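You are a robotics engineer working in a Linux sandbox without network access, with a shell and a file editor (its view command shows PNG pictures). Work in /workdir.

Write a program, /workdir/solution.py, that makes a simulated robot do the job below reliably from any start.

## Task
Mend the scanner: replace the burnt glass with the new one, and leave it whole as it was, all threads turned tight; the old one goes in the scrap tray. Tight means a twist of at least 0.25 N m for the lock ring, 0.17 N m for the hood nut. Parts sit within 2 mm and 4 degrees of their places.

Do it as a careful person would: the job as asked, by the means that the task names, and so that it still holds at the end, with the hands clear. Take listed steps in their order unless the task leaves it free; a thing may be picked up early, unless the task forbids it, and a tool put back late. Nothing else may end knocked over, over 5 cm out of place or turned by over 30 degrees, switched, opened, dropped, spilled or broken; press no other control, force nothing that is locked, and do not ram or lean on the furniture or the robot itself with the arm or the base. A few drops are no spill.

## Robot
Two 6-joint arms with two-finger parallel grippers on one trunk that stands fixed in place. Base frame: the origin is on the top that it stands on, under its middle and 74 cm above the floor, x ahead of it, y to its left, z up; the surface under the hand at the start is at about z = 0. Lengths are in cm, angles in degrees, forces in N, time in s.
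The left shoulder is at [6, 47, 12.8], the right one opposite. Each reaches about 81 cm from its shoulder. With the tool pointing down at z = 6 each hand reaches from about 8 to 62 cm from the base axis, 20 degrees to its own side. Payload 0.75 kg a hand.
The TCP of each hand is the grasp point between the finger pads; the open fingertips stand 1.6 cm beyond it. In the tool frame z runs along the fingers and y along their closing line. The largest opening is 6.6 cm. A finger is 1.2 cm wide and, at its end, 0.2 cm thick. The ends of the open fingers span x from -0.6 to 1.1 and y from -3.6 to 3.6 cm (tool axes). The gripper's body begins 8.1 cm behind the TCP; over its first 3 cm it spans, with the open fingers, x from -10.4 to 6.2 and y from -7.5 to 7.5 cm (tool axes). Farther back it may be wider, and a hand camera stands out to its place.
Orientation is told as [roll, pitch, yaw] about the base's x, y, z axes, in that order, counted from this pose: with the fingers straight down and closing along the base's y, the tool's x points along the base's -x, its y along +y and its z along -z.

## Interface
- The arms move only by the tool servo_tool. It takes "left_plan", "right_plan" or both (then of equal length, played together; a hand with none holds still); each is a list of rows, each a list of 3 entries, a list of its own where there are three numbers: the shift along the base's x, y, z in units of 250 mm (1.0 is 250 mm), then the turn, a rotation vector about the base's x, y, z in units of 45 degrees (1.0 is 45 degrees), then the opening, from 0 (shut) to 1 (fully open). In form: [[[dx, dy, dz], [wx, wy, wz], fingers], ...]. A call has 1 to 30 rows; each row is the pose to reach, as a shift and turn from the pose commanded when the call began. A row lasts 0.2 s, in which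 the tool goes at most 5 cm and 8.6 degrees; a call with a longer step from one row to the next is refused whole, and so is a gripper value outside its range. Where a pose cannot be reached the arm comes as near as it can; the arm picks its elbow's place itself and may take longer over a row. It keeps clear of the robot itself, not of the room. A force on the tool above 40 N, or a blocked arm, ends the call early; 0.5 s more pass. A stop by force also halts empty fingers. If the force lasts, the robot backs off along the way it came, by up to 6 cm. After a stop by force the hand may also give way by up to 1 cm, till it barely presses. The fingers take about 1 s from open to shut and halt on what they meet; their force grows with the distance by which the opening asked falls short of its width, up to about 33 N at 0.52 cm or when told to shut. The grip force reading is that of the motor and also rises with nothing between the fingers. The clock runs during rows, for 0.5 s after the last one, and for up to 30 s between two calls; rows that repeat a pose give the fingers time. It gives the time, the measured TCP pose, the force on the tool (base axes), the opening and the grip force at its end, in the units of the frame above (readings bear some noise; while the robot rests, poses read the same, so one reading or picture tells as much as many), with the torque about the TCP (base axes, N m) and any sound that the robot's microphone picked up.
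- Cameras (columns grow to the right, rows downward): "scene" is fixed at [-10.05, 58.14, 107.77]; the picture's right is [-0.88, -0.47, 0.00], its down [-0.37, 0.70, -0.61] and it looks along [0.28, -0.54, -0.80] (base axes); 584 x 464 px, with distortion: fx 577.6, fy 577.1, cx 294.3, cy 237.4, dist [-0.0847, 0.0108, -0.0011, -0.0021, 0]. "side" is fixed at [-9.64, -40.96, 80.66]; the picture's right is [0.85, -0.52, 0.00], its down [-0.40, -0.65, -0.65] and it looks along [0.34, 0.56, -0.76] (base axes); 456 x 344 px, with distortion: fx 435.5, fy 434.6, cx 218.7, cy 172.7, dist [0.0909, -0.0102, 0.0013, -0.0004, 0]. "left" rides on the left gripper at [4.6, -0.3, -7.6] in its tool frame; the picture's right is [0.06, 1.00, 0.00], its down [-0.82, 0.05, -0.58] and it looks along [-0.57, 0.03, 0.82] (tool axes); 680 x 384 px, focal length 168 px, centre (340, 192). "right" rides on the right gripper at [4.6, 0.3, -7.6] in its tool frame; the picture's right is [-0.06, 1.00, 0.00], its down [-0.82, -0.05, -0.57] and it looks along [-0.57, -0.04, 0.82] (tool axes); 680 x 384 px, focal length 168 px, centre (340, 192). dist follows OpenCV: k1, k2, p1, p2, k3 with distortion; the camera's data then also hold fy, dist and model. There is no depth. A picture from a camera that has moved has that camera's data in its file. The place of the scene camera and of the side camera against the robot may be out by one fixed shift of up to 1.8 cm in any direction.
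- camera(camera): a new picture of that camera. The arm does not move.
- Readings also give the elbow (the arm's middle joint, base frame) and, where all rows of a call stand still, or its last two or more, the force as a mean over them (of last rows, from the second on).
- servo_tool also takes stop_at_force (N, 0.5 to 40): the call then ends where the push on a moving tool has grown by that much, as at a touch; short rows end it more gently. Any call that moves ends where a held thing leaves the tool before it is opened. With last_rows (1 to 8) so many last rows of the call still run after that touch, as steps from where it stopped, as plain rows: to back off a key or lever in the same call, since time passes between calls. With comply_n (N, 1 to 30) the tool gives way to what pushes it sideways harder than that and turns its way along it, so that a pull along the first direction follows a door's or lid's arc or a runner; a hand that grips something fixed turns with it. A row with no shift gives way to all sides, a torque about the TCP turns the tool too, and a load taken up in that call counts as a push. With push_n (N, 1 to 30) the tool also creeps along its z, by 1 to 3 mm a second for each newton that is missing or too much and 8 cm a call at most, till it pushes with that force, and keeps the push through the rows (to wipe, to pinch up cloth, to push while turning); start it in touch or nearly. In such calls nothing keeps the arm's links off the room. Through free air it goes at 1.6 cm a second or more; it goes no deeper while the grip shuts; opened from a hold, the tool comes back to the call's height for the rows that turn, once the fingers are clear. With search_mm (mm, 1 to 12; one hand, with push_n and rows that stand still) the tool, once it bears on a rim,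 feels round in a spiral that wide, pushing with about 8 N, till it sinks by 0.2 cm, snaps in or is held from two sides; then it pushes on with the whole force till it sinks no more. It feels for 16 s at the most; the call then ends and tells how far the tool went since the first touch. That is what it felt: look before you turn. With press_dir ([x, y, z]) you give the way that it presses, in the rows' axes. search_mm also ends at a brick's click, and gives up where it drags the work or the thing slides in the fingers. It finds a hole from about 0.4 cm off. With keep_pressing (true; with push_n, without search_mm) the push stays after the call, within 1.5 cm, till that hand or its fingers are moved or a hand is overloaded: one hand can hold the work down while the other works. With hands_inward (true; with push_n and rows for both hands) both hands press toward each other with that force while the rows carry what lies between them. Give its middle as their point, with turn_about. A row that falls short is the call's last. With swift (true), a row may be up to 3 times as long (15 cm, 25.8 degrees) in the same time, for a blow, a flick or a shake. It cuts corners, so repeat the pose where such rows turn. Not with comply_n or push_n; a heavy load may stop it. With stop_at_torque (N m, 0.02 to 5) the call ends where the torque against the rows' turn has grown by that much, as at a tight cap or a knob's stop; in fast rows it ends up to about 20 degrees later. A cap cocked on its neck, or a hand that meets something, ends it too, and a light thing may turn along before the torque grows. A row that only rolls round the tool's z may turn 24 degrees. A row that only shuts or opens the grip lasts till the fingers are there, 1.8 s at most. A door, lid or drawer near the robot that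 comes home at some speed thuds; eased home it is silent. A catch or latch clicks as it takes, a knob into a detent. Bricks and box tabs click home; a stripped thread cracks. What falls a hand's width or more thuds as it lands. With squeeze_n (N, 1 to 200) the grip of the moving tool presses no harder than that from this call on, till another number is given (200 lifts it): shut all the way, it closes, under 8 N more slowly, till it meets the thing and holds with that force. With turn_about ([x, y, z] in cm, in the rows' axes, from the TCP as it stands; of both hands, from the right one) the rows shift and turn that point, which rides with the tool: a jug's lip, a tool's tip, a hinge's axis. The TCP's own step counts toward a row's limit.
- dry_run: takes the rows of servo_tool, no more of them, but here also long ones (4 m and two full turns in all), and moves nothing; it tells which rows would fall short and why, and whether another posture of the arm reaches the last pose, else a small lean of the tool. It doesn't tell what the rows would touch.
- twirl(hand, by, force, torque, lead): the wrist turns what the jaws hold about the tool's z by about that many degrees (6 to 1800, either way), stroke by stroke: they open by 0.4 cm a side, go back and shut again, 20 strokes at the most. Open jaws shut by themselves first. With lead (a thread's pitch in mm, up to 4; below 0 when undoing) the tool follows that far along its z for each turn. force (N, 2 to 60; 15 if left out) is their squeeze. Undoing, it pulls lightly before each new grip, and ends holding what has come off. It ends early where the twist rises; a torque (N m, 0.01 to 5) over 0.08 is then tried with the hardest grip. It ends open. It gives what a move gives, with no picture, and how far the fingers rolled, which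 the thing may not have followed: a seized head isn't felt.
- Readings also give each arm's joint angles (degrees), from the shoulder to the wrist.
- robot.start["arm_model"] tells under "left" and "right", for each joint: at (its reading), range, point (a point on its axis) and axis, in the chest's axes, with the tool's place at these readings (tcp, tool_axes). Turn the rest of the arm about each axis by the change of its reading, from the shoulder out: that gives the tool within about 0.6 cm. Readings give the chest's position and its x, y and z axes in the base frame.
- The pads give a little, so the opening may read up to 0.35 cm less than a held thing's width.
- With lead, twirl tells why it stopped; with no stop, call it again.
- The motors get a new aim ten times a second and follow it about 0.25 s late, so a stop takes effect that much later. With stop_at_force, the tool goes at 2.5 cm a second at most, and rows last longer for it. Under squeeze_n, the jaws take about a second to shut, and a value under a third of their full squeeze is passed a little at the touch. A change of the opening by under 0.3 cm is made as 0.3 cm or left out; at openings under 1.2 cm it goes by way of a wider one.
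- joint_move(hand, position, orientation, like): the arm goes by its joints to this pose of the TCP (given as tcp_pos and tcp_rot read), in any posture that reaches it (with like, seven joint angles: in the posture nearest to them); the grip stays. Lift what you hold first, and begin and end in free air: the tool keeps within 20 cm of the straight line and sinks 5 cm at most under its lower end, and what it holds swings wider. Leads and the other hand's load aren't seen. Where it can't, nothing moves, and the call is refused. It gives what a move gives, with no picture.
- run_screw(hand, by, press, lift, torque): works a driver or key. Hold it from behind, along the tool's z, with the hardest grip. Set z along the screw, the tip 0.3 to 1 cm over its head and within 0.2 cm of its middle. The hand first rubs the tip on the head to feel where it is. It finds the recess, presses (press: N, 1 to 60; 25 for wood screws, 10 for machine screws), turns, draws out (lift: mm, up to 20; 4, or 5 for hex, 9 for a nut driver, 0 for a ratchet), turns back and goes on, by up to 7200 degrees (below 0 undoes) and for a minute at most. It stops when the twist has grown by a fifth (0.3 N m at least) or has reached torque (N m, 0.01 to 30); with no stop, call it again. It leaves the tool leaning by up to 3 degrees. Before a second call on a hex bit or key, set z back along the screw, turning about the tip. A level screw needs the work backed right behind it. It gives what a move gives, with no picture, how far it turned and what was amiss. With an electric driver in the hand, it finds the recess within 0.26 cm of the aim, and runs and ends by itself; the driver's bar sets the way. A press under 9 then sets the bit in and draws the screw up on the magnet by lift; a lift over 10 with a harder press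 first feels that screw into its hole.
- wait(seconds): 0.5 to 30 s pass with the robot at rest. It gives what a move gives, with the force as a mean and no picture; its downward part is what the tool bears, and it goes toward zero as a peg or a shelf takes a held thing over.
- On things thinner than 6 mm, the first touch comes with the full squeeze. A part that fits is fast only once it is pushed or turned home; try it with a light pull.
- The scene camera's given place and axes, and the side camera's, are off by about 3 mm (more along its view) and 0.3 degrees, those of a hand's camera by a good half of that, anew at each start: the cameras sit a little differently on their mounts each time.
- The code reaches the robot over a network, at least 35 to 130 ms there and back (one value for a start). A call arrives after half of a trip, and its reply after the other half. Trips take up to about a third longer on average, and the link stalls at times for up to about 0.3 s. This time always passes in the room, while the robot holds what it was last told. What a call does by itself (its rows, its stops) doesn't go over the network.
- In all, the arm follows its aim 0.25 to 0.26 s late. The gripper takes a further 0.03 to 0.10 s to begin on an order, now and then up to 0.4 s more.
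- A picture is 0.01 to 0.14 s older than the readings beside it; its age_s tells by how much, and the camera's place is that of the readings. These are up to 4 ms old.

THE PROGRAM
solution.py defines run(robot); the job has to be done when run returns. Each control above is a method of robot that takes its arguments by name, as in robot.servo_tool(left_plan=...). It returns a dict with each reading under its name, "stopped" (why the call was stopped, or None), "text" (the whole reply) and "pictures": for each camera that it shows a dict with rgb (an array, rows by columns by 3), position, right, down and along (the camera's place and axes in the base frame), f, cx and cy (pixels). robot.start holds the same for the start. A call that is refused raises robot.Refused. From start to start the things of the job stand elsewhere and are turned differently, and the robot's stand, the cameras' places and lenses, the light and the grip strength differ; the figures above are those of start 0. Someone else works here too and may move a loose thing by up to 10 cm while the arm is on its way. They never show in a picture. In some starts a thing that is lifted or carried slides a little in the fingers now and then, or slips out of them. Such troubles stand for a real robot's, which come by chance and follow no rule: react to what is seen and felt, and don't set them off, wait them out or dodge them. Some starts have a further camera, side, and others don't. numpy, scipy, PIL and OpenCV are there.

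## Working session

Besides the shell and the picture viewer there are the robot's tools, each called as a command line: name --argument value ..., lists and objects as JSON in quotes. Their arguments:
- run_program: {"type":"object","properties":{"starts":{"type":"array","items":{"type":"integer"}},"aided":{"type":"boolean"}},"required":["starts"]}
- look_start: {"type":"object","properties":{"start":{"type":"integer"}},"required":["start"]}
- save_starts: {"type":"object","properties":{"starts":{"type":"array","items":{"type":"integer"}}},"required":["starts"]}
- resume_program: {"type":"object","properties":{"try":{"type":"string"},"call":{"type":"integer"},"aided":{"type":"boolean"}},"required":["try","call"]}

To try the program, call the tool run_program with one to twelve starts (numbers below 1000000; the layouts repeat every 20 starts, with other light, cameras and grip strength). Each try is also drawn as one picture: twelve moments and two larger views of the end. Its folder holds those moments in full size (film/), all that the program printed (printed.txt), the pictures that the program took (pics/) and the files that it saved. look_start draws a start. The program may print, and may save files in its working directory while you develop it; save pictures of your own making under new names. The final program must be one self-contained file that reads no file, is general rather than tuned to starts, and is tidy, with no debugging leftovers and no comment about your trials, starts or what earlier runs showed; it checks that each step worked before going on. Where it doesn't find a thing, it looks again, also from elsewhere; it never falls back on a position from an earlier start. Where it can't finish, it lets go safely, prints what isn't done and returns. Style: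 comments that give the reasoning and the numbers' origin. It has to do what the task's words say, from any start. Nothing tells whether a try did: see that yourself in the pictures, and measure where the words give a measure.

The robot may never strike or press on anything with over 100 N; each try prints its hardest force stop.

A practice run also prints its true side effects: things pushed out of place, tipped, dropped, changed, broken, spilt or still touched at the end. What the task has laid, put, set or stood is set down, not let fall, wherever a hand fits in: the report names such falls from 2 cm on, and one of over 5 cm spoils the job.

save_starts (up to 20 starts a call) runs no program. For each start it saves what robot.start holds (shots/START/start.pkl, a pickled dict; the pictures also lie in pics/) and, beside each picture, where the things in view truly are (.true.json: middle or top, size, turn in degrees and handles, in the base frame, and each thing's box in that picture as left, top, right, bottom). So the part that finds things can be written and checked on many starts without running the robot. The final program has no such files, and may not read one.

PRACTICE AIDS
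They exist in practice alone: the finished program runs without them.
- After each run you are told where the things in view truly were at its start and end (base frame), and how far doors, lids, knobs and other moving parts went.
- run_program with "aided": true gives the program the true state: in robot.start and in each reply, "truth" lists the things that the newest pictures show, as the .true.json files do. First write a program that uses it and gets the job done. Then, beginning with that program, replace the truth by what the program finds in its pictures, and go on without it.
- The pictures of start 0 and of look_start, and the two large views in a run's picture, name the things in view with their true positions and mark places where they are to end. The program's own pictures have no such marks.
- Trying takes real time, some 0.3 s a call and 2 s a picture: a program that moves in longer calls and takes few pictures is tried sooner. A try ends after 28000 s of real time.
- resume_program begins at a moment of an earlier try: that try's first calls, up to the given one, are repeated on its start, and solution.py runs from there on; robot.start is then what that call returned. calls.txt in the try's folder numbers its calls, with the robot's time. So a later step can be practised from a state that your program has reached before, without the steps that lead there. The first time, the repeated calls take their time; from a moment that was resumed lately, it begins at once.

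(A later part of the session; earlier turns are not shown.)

View /workdir/tmp/scenes0.png

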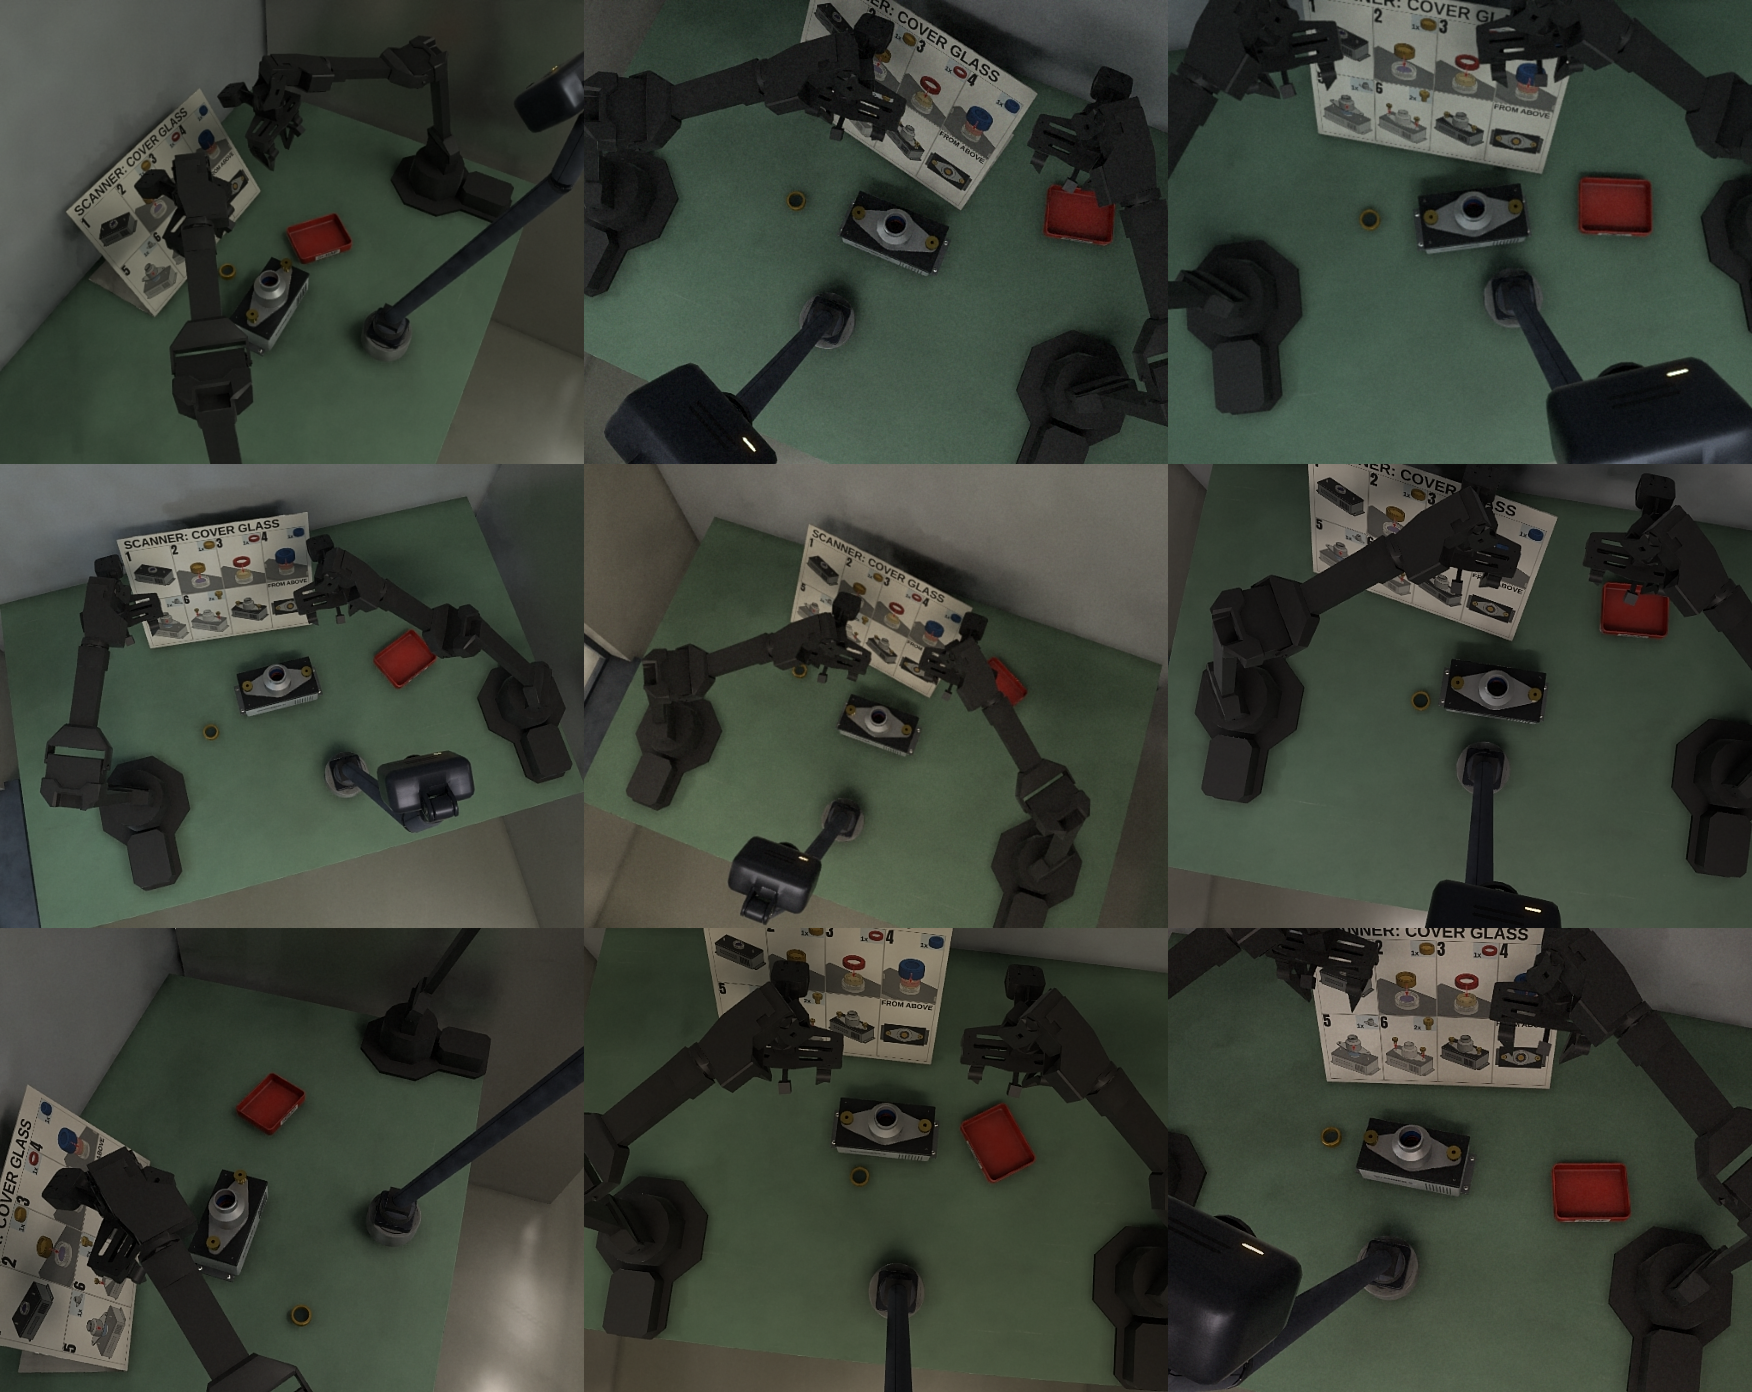

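View /workdir/tmp/scenes1.png

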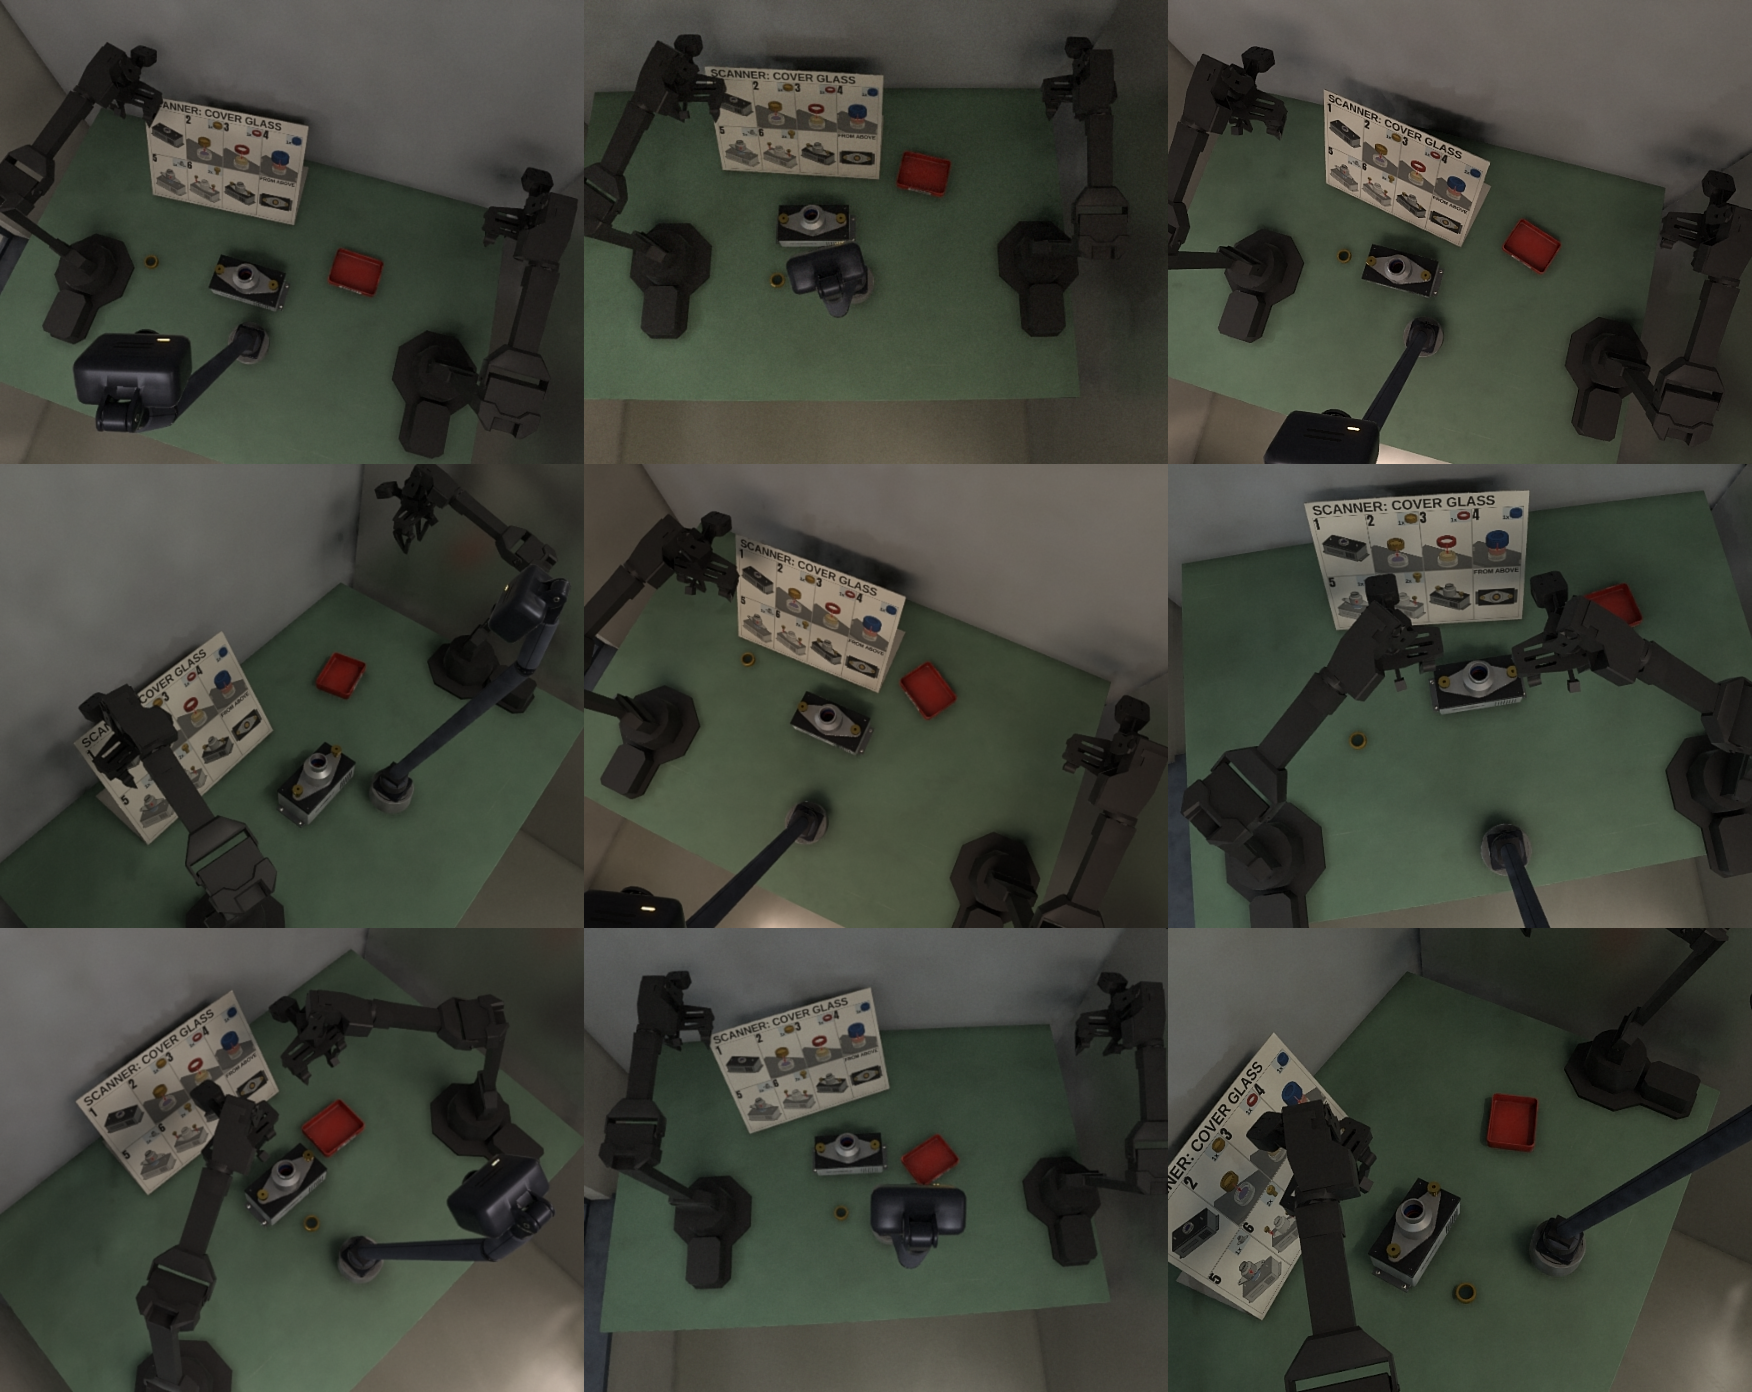

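```bash
cd /workdir; python3 -c "
from PIL import Image
import numpy as np
a=Image.open('shots/14/pics/000_scene.png').convert('RGB').crop((130,15,370,175)).resize((1440,960),Image.LANCZOS)
a=Image.fromarray(np.clip(np.array(a)*1.5,0,255).astype('uint8'))
a.save('tmp/leaf1.png')
a=Image.open('shots/8/pics/000_scene.png').convert('RGB').crop((130,0,410,270)).resize((1400,1350),Image.LANCZOS)
a=Image.fromarray(np.clip(np.array(a)*1.5,0,255).astype('uint8'))
a.save('tmp/leaf2.png')
ims=[Image.open(f'shots/{s}/pics/000_{c}.png').convert('RGB') for s in (1,2,5,8,19,14) for c in ('left','right')]
W=Image.new('RGB',(680*3,384*4))
for i,im in enumerate(ims): W.paste(im.rotate(180),((i%3)*680,(i//3)*384))
W.save('tmp/hands.png')
"
```

```text
(no output)
```

View /workdir/tmp/leaf1.png

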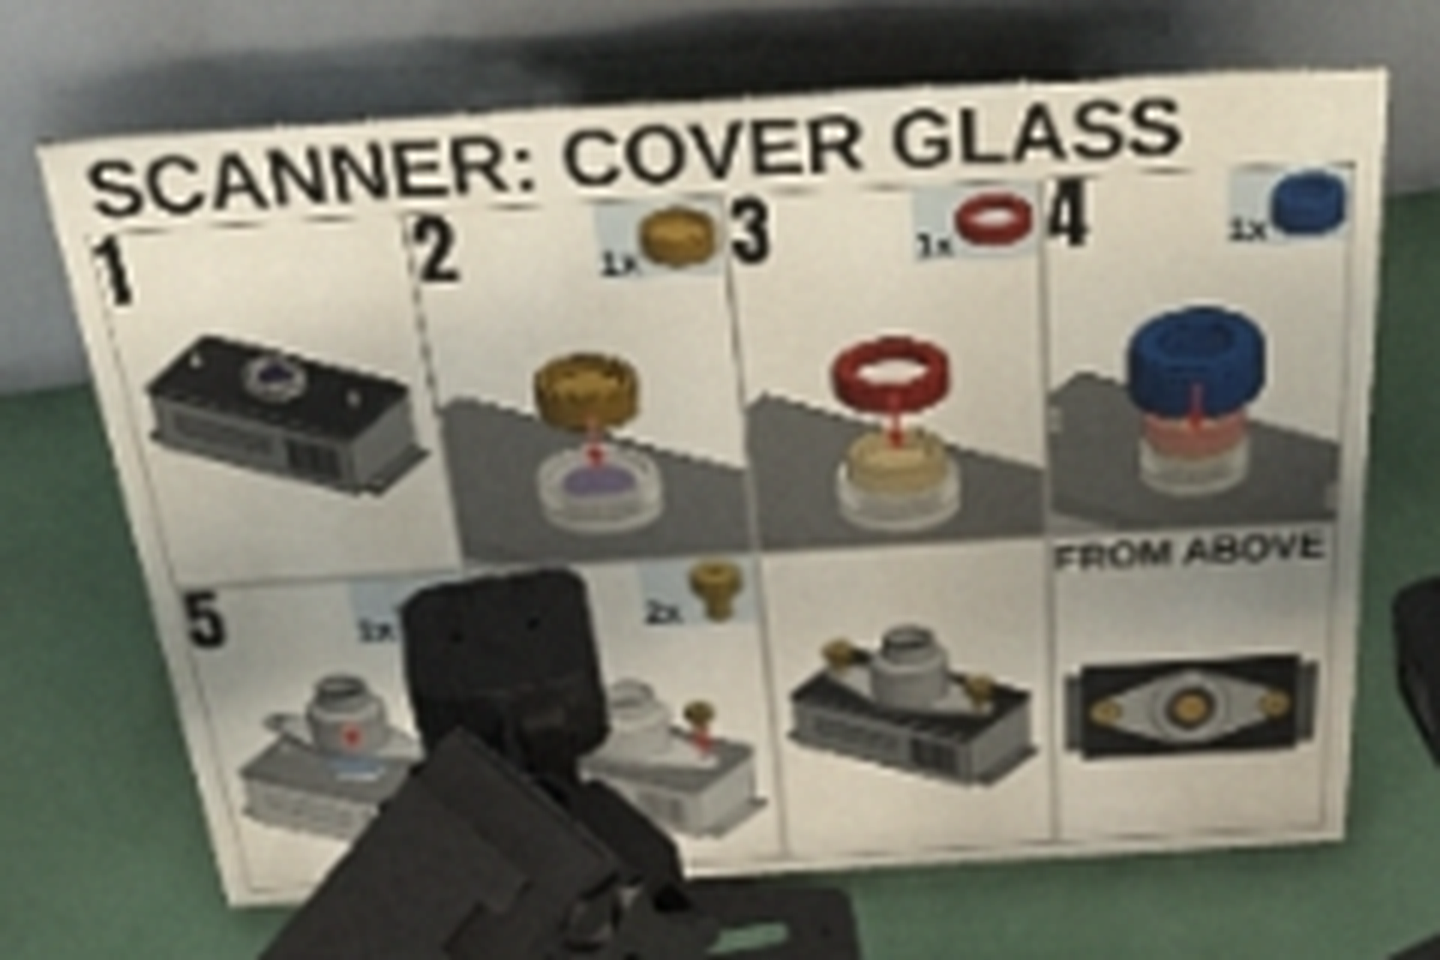

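View /workdir/tmp/hands.png

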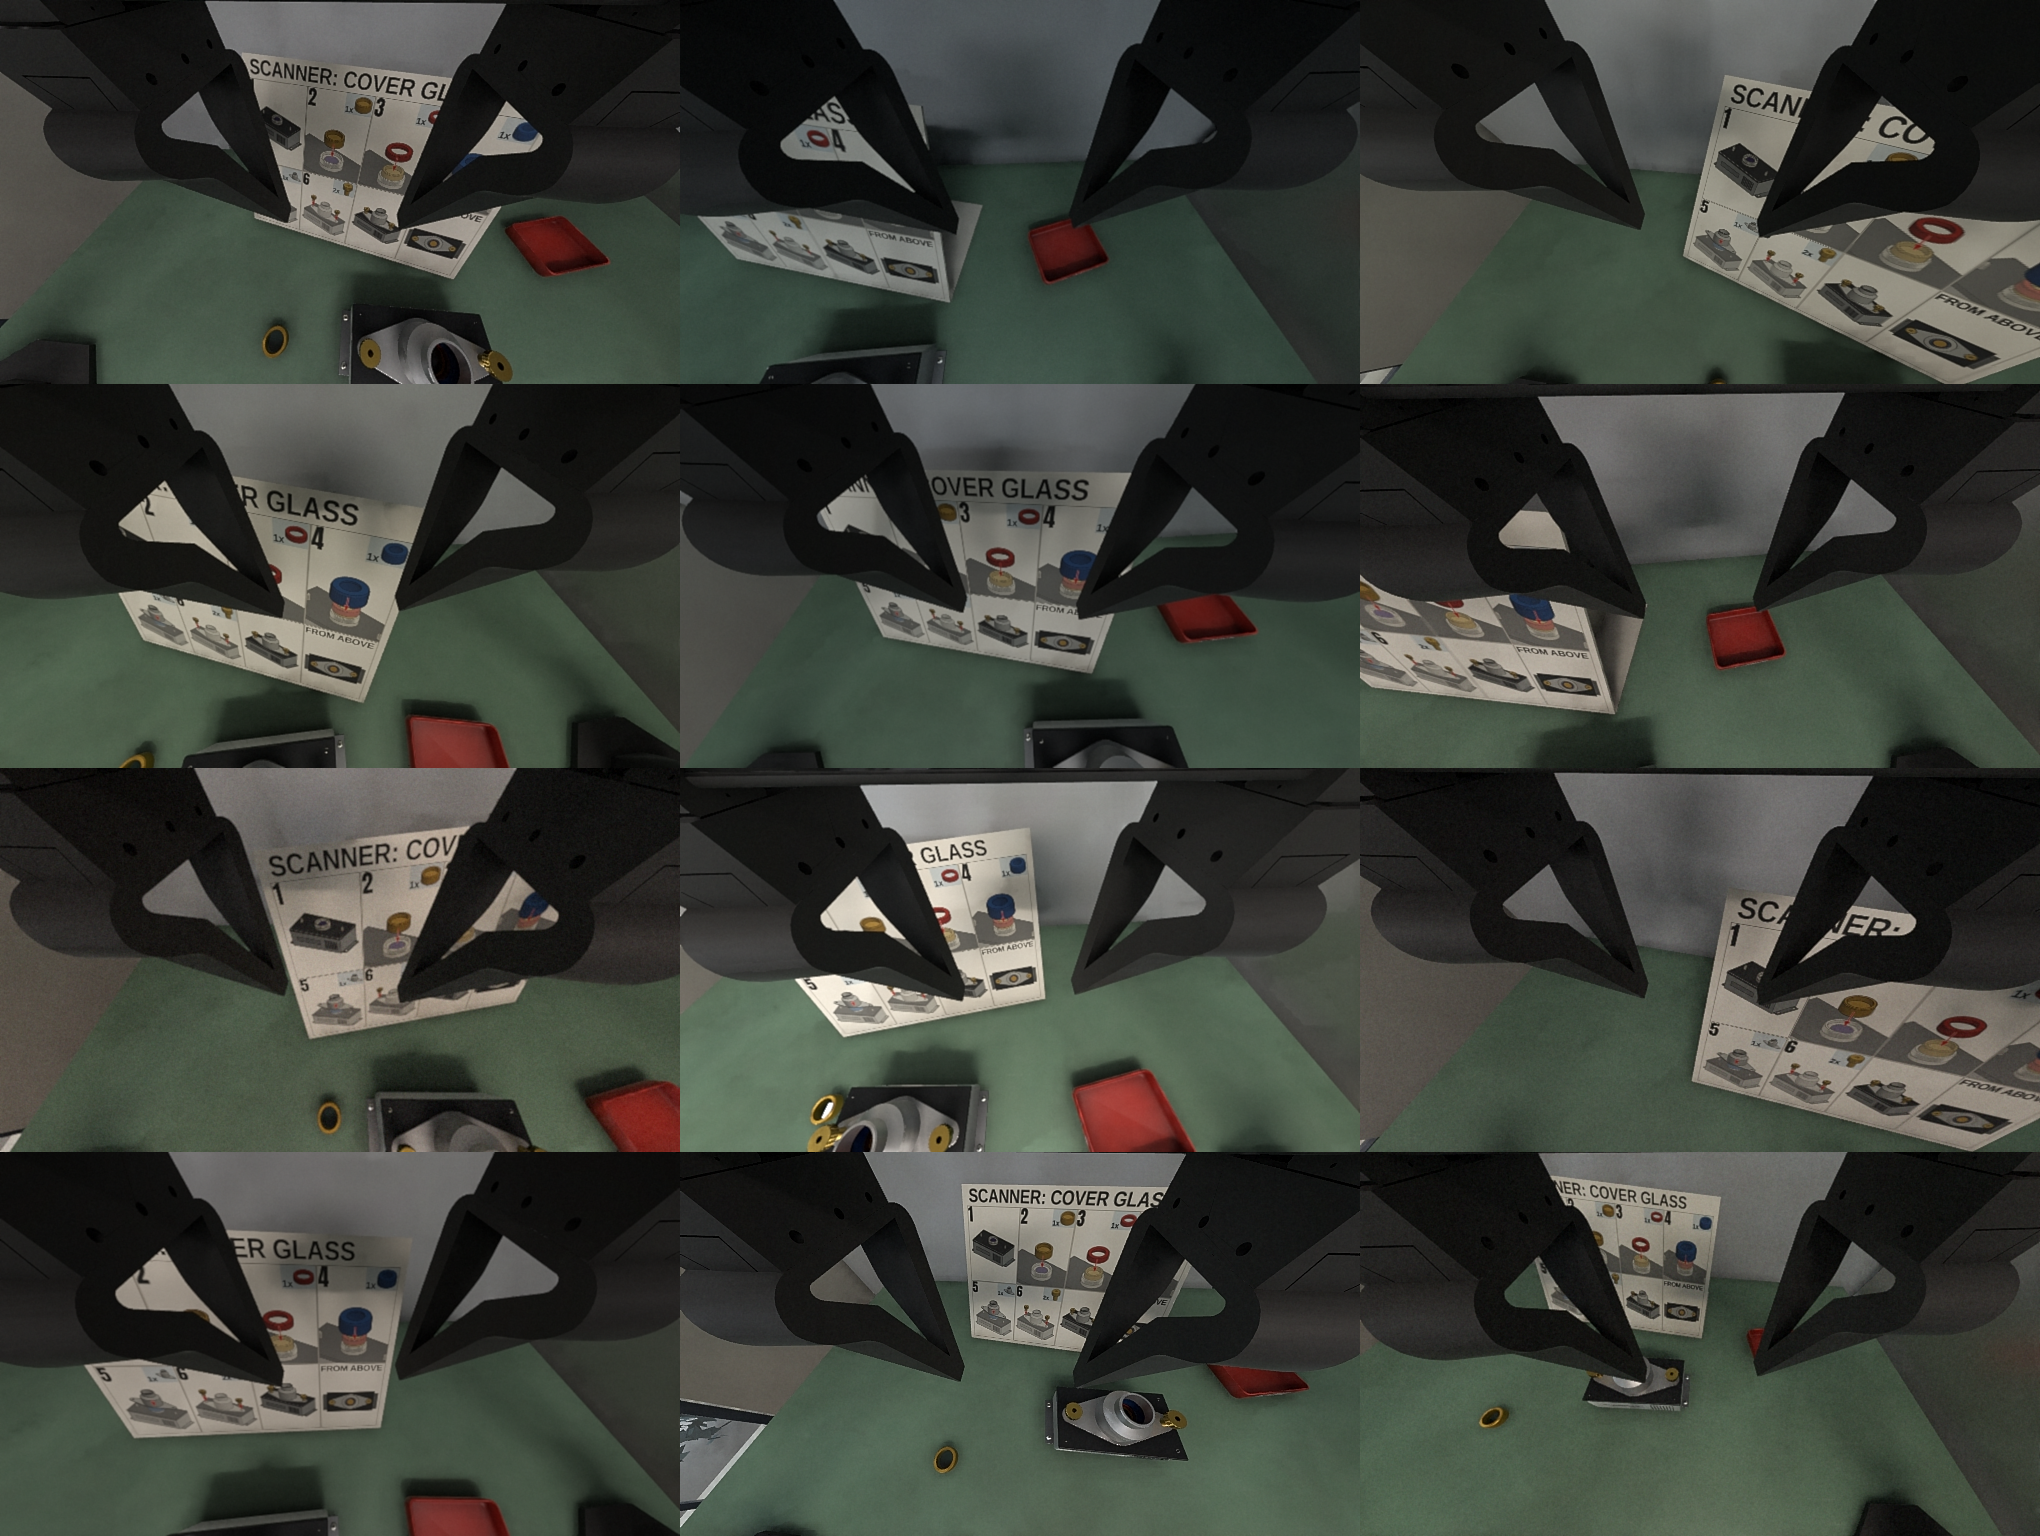

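```bash
cd /workdir; cat > solution.py <<'EOF'
import numpy as np, pickle, time
from scipy.spatial.transform import Rotation as Rot
R0=np.diag([-1.,1,-1])
def run(robot):
    last=robot.start
    print([a for a in dir(robot) if not a.startswith('_')])
    print(last.get('truth'))
    log=[]
    def pose(h):
        return np.array(last[h+'_tcp_pos']), Rot.from_euler('xyz',last[h+'_tcp_rot'],degrees=True).as_matrix()@R0
    def move(h,p,rpy,g=1.0,v=4.0):
        nonlocal last
        p0,r0=pose(h)
        R=Rot.from_euler('xyz',rpy,degrees=True).as_matrix()@R0
        d=np.array(p)-p0; w=Rot.from_matrix(R@r0.T).as_rotvec(degrees=True)
        n=int(max(1,np.ceil(np.linalg.norm(d)/v),np.ceil(np.linalg.norm(w)/8)))
        rows=[[list(d*k/n/25),list(w*k/n/45),g] for k in range(1,n+1)]
        t=time.time()
        last=robot.servo_tool(**{h+'_plan':rows})
        print(h,'->',p,rpy,'got',last[h+'_tcp_pos'],last[h+'_tcp_rot'],last[h+'_wrist_force'],last['t'],last['stopped'],list(last['pictures']),round(time.time()-t,2))
    def look(h):
        r=robot.camera(camera=h); log.append(r); return r
    move('right',[30,-35,27],[0,0,0])
    print(last['text'])
    for p,rpy in [([24.5,5,24],[0,0,0]),([24.5,5,18],[0,0,0]),([24.5,12,14],[0,0,0]),([24.5,12,14],[0,0,-45]),([24.5,12,14],[0,0,-90])]:
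        for i in range(4): move('left',p,rpy)
        r=look('left')
    print(r['text']); print(r.keys())
    r=look('scene')
    pickle.dump(log,open('log.pkl','wb'))
EOF
```

```text
(no output)
```

run_program --starts '[0]' --aided true

```text
start 0: the program ran to its end; ended at 20 s after 27 calls; force stops 0; side effects: none; picture: runs/002_start0/film.png
truly, at the start (base frame, cm): new glass middle [37.8, 1.2, 0.8], turned -105.0 degrees; seal ring middle [24.5, 5.0, 8.8], turned -90.0 degrees; air hood middle [24.5, 5.0, 9.4], turned -90.0 degrees; lock ring middle [24.5, 5.0, 8.3], turned -90.0 degrees; hood nut middle [24.5, 12.0, 8.0], turned -90.0 degrees; hood nut middle [24.5, -2.0, 8.0], turned -90.0 degrees; burnt glass middle [24.5, 5.0, 8.0], turned -90.0 degrees; scrap tray top [23.7, -16.5, 0.4], turned -131.0 degrees; scrap tray middle [23.7, -16.5, 1.3], turned -131.0 degrees; leaflet middle [54.2, -3.1, 13.3], turned -93.0 degrees
truly, at the end (base frame, cm): new glass middle [37.8, 1.2, 0.8], turned -105.0 degrees; air hood middle [24.5, 5.0, 9.4], turned -90.0 degrees; lock ring middle [24.5, 5.0, 8.3], turned -90.0 degrees; hood nut middle [24.5, 12.0, 8.0], turned -90.0 degrees; hood nut middle [24.5, -2.0, 8.0], turned -90.0 degrees; scrap tray top [23.7, -16.5, 0.4], turned -131.0 degrees; scrap tray middle [23.7, -16.5, 1.3], turned -131.0 degrees; leaflet middle [54.2, -3.1, 13.3], turned -93.0 degrees
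ight_elbow: [3.51, -48.31, 43.3]
right joints allow a turn about the tool's z of: [140.0, -200.0]
chest position: [0.0, 0.01, 12.8]
chest axes: [[1.0, 0.0, 0.0], [0.0, 1.0, 0.0], [0.0, 0.0, 1.0]]
left -> [24.5, 5, 24] [0, 0, 0] got [24.17, 5.22, 24.14] [0.6, -0.1, -0.3] [-3.2, 3.4, -2.6] 2.9 None [] 0.52
left -> [24.5, 5, 24] [0, 0, 0] got [24.41, 4.83, 24.0] [0.0, -0.2, 0.0] [-2.6, 4.2, -2.1] 3.6 None [] 0.38
left -> [24.5, 5, 24] [0, 0, 0] got [24.62, 4.76, 23.97] [-0.3, -0.3, 0.2] [0.6, -2.7, 1.7] 4.4 None [] 0.46
left -> [24.5, 5, 24] [0, 0, 0] got [24.61, 4.92, 23.64] [0.0, 0.2, 0.3] [0.2, -2.1, 0.6] 5.1 None [] 0.47
left -> [24.5, 5, 18] [0, 0, 0] got [24.51, 5.09, 17.68] [0.6, 0.4, -0.2] [1.5, -4.0, 0.5] 6.1 None [] 0.55
left -> [24.5, 5, 18] [0, 0, 0] got [24.52, 5.12, 17.8] [0.2, 0.2, -0.2] [0.7, -3.8, 0.6] 6.8 None [] 0.36
left -> [24.5, 5, 18] [0, 0, 0] got [24.56, 5.13, 17.87] [0.0, 0.0, 0.0] [1.3, -2.6, 0.0] 7.6 None [] 0.35
left -> [24.5, 5, 18] [0, 0, 0] got [24.52, 5.19, 17.95] [0.2, 0.1, 0.1] [0.8, 0.9, -1.7] 8.3 None [] 0.35
left -> [24.5, 12, 14] [0, 0, 0] got [24.39, 11.77, 14.92] [-0.7, -0.3, 0.3] [0.0, -1.6, 0.0] 9.3 None [] 0.46
left -> [24.5, 12, 14] [0, 0, 0] got [24.42, 12.13, 14.28] [-0.6, -0.3, -0.3] [0.8, -1.5, 0.9] 10.1 None [] 0.36
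left -> [24.5, 12, 14] [0, 0, 0] got [24.4, 12.17, 14.06] [-0.1, -0.1, -0.3] [-1.3, 2.7, -0.1] 10.8 None [] 0.37
left -> [24.5, 12, 14] [0, 0, 0] got [24.44, 12.17, 13.9] [0.1, 0.1, -0.3] [-1.1, 2.9, 0.3] 11.5 None [] 0.57
left -> [24.5, 12, 14] [0, 0, -45] got [24.56, 11.92, 13.96] [-0.4, 0.4, -43.9] [-0.3, 1.7, -0.7] 13.3 None [] 0.81
left -> [24.5, 12, 14] [0, 0, -45] got [24.67, 12.01, 13.99] [0.0, 0.4, -45.0] [-0.5, 2.2, -0.8] 14.1 None [] 0.33
left -> [24.5, 12, 14] [0, 0, -45] got [24.78, 11.81, 13.88] [-0.2, -0.2, -45.2] [1.6, -2.8, -0.4] 14.8 None [] 0.33
left -> [24.5, 12, 14] [0, 0, -45] got [24.65, 11.96, 13.87] [-0.1, 0.2, -45.2] [2.0, -2.5, -0.2] 15.5 None [] 0.37
left -> [24.5, 12, 14] [0, 0, -90] got [24.28, 12.1, 13.85] [-0.9, 0.4, -89.3] [1.1, -1.1, -0.5] 17.3 None [] 0.79
left -> [24.5, 12, 14] [0, 0, -90] got [24.49, 11.98, 14.03] [-0.2, -0.2, -89.9] [2.0, -4.5, 0.3] 18.1 None [] 0.57
left -> [24.5, 12, 14] [0, 0, -90] got [24.49, 11.98, 14.05] [-0.2, -0.2, -90.1] [0.8, -2.8, -0.7] 18.8 None [] 0.33
left -> [24.5, 12, 14] [0, 0, -90] got [24.59, 12.09, 14.05] [0.2, 0.0, -90.2] [0.3, -1.3, -0.2] 19.6 None [] 0.38
taken
dict_keys(['stopped', 'text', 'taken', 'truth', 'pictures'])
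```

```bash
cd /workdir; ls -R runs/002_start0; cat runs/002_start0/printed.txt | cut -c1-600 | head -40; cat runs/002_start0/calls.txt | head -30 | cut -c1-300
```

```text
runs/002_start0:
calls.txt
film
film.png
log.pkl
pics
printed.txt
solution.py

runs/002_start0/film:
00_0s.png
01_0s.png
02_5s.png
03_5s.png
04_11s.png
05_11s.png
06_17s.png
07_17s.png
08_20s.png
09_20s.png
10_20s.png
11_20s.png

runs/002_start0/pics:
000_left.json
000_left.png
000_right.json
000_right.png
000_scene.json
000_scene.png
000_side.json
000_side.png
007_left.json
007_left.png
012_left.json
012_left.png
018_left.json
018_left.png
023_left.json
023_left.png
029_left.json
029_left.png
030_scene.json
030_scene.png
['Refused', 'start']
[{'name': 'new glass', 'centre': [37.8, 1.2, 0.8], 'size': [3.6, 3.6, 1.5], 'yaw': -105.0, 'tilt': 0, 'foot_top_z': [0.0, 1.5]}, {'name': 'seal ring', 'centre': [24.5, 5.0, 8.8], 'size': [4.2, 4.2, 1.0], 'yaw': -90.0, 'tilt': 0, 'foot_top_z': [8.3, 9.3]}, {'name': 'air hood', 'centre': [24.5, 5.0, 9.4], 'size': [16.4, 6.5, 6.4], 'yaw': -90.0, 'tilt': 0, 'foot_top_z': [6.2, 12.6]}, {'name': 'lock ring', 'centre': [24.5, 5.0, 8.3], 'size': [5.4, 5.4, 2.5], 'yaw': -90.0, 'tilt': 0, 'foot_top_z': [7.1, 9.6]}, {'name': 'hood nut', 'centre': [24.5, 12.0, 8.0], 'size': [2.4, 2.4, 2.8], 'yaw': -90.0, 
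right -> [30, -35, 27] [0, 0, 0] got [29.86, -34.81, 27.44] [0.2, 0.4, -0.3] [1.2, 1.1, 0.9] 1.8 None [] 1.0
t: 1.8
left_tcp_pos: [32.91, 12.78, 27.35]
left_tcp_rot: [0.8, 0.9, -0.4]
left_wrist_force: [0.4, -1.2, 0.1]
left_wrist_torque: [0.03, 0.05, 0.03]
left_gripper_width: 6.59
left_gripper_force: 0.1
left_joint angles: [51.7, 18.2, 0.0, 56.6, 0.3, 106.4, 51.3]
left_elbow: [15.3, 35.18, 39.5]
right_tcp_pos: [29.86, -34.81, 27.44]
right_tcp_rot: [0.2, 0.4, -0.3]
right_wrist_force: [1.2, 1.1, 0.9]
right_wrist_torque: [-0.03, 0.0, -0.05]
right_gripper_width: 6.59
right_gripper_force: 0.0
right_joint angles: [26.8, -16.5, 0.0, 98.6, 0.4, 98.2, 27.1]
right_elbow: [3.51, -48.31, 43.3]
right joints allow a turn about the tool's z of: [140.0, -200.0]
chest position: [0.0, 0.01, 12.8]
chest axes: [[1.0, 0.0, 0.0], [0.0, 1.0, 0.0], [0.0, 0.0, 1.0]]
left -> [24.5, 5, 24] [0, 0, 0] got [24.17, 5.22, 24.14] [0.6, -0.1, -0.3] [-3.2, 3.4, -2.6] 2.9 None [] 0.52
left -> [24.5, 5, 24] [0, 0, 0] got [24.41, 4.83, 24.0] [0.0, -0.2, 0.0] [-2.6, 4.2, -2.1] 3.6 None [] 0.38
left -> [24.5, 5, 24] [0, 0, 0] got [24.62, 4.76, 23.97] [-0.3, -0.3, 0.2] [0.6, -2.7, 1.7] 4.4 None [] 0.46
left -> [24.5, 5, 24] [0, 0, 0] got [24.61, 4.92, 23.64] [0.0, 0.2, 0.3] [0.2, -2.1, 0.6] 5.1 None [] 0.47
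left -> [24.5, 5, 18] [0, 0, 0] got [24.51, 5.09, 17.68] [0.6, 0.4, -0.2] [1.5, -4.0, 0.5] 6.1 None [] 0.55
left -> [24.5, 5, 18] [0, 0, 0] got [24.52, 5.12, 17.8] [0.2, 0.2, -0.2] [0.7, -3.8, 0.6] 6.8 None [] 0.36
left -> [24.5, 5, 18] [0, 0, 0] got [24.56, 5.13, 17.87] [0.0, 0.0, 0.0] [1.3, -2.6, 0.0] 7.6 None [] 0.35
left -> [24.5, 5, 18] [0, 0, 0] got [24.52, 5.19, 17.95] [0.2, 0.1, 0.1] [0.8, 0.9, -1.7] 8.3 None [] 0.35
left -> [24.5, 12, 14] [0, 0, 0] got [24.39, 11.77, 14.92] [-0.7, -0.3, 0.3] [0.0, -1.6, 0.0] 9.3 None [] 0.46
left -> [24.5, 12, 14] [0, 0, 0] got [24.42, 12.13, 14.28] [-0.6, -0.3, -0.3] [0.8, -1.5, 0.9] 10.1 None [] 0.36
left -> [24.5, 12, 14] [0, 0, 0] got [24.4, 12.17, 14.06] [-0.1, -0.1, -0.3] [-1.3, 2.7, -0.1] 10.8 None [] 0.37
left -> [24.5, 12, 14] [0, 0, 0] got [24.44, 12.17, 13.9] [0.1, 0.1, -0.3] [-1.1, 2.9, 0.3] 11.5 None [] 0.57
left -> [24.5, 12, 14] [0, 0, -45] got [24.56, 11.92, 13.96] [-0.4, 0.4, -43.9] [-0.3, 1.7, -0.7] 13.3 None [] 0.81
left -> [24.5, 12, 14] [0, 0, -45] got [24.67, 12.01, 13.99] [0.0, 0.4, -45.0] [-0.5, 2.2, -0.8] 14.1 None [] 0.33
left -> [24.5, 12, 14] [0, 0, -45] got [24.78, 11.81, 13.88] [-0.2, -0.2, -45.2] [1.6, -2.8, -0.4] 14.8 None [] 0.33
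left -> [24.5, 12, 14] [0, 0, -45] got [24.65, 11.96, 13.87] [-0.1, 0.2, -45.2] [2.0, -2.5, -0.2] 15.5 None [] 0.37
left -> [24.5, 12, 14] [0, 0, -90] got [24.28, 12.1, 13.85] [-0.9, 0.4, -89.3] [1.1, -1.1, -0.5] 17.3 None [] 0.79
1 1.8 s servo_tool
2 2.9 s servo_tool
3 3.6 s servo_tool
4 4.4 s servo_tool
5 5.1 s servo_tool
6 5.2 s camera
7 6.1 s servo_tool
8 6.8 s servo_tool
9 7.6 s servo_tool
10 8.3 s servo_tool
11 8.4 s camera
12 9.3 s servo_tool
13 10.1 s servo_tool
14 10.8 s servo_tool
15 11.5 s servo_tool
16 11.6 s camera
17 13.3 s servo_tool
18 14.1 s servo_tool
19 14.8 s servo_tool
20 15.5 s servo_tool
21 15.6 s camera
22 17.3 s servo_tool
23 18.1 s servo_tool
24 18.8 s servo_tool
25 19.6 s servo_tool
26 19.6 s camera
27 19.6 s camera
```

View /workdir/runs/002_start0/film.png

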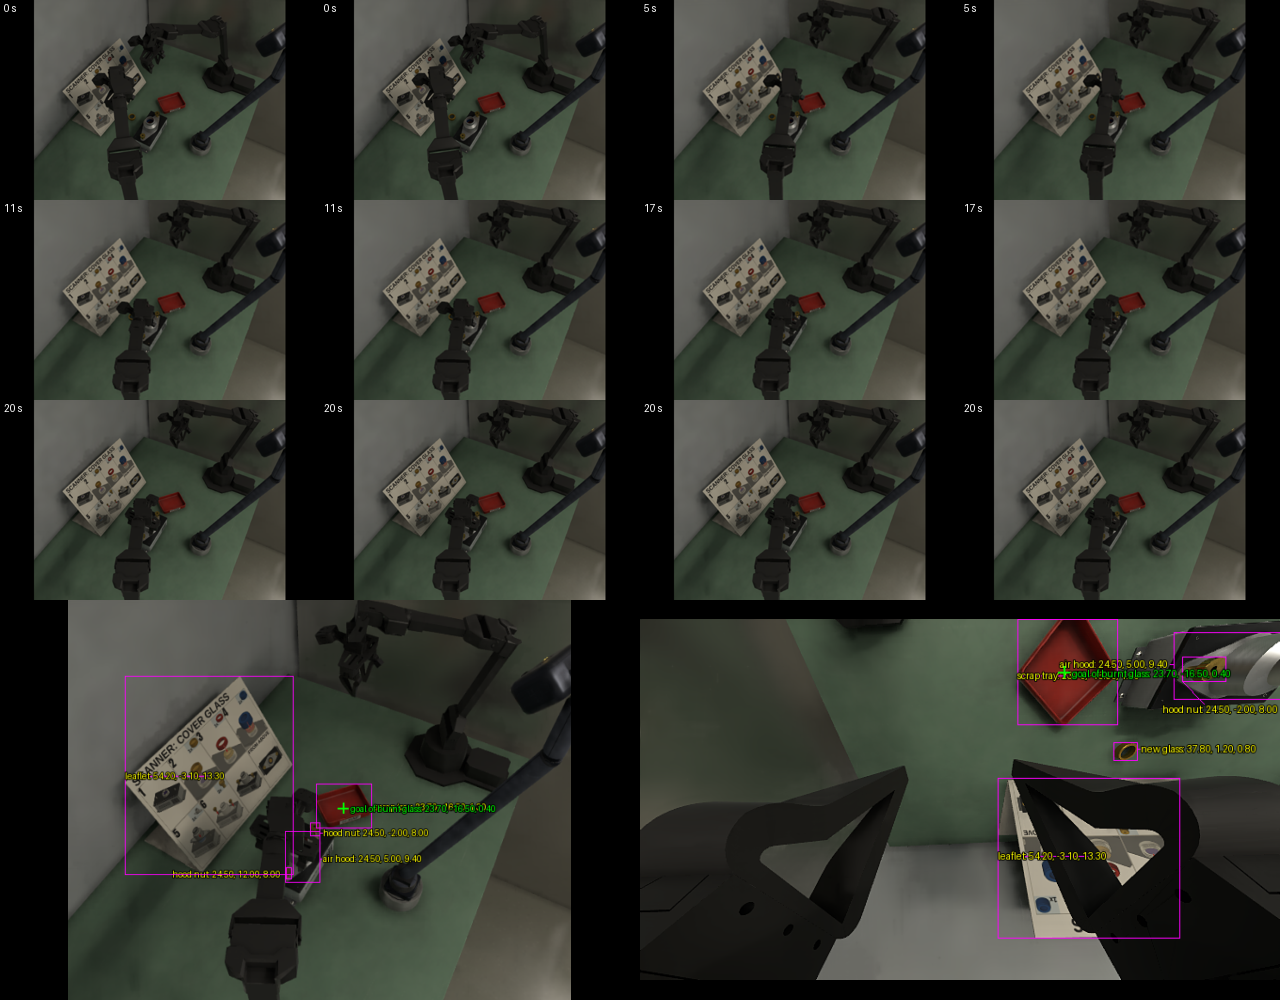

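```bash
cd /workdir; cat > mont.py <<'EOF'
import sys,numpy as np,cv2
# usage: mont.py out cols scale gain files...
out,cols,sc,gain=sys.argv[1],int(sys.argv[2]),float(sys.argv[3]),float(sys.argv[4])
ims=[]
for f in sys.argv[5:]:
    crop=None
    if ':' in f: f,c=f.split(':'); crop=list(map(int,c.split(',')))
    im=cv2.imread(f)
    if crop: im=im[crop[1]:crop[3],crop[0]:crop[2]]
    im=(255*np.clip(im/255.*gain,0,1)**0.8).astype(np.uint8)
    im=cv2.resize(im,None,fx=sc,fy=sc,interpolation=cv2.INTER_CUBIC)
    cv2.putText(im,f.split('/')[-1],(3,im.shape[0]-5),0,0.5,(0,255,255),1)
    ims.append(im)
h=max(i.shape[0] for i in ims); w=max(i.shape[1] for i in ims)
rows=-(-len(ims)//cols)
W=np.zeros((h*rows,w*cols,3),np.uint8)
for k,i in enumerate(ims): W[(k//cols)*h:(k//cols)*h+i.shape[0],(k%cols)*w:(k%cols)*w+i.shape[1]]=i
cv2.imwrite(out,W)
EOF
P=runs/002_start0/pics; python3 mont.py tmp/a.png 2 1.4 1.2 $P/007_left.png $P/012_left.png $P/018_left.png $P/023_left.png $P/029_left.png
```

```text
(no output)
```

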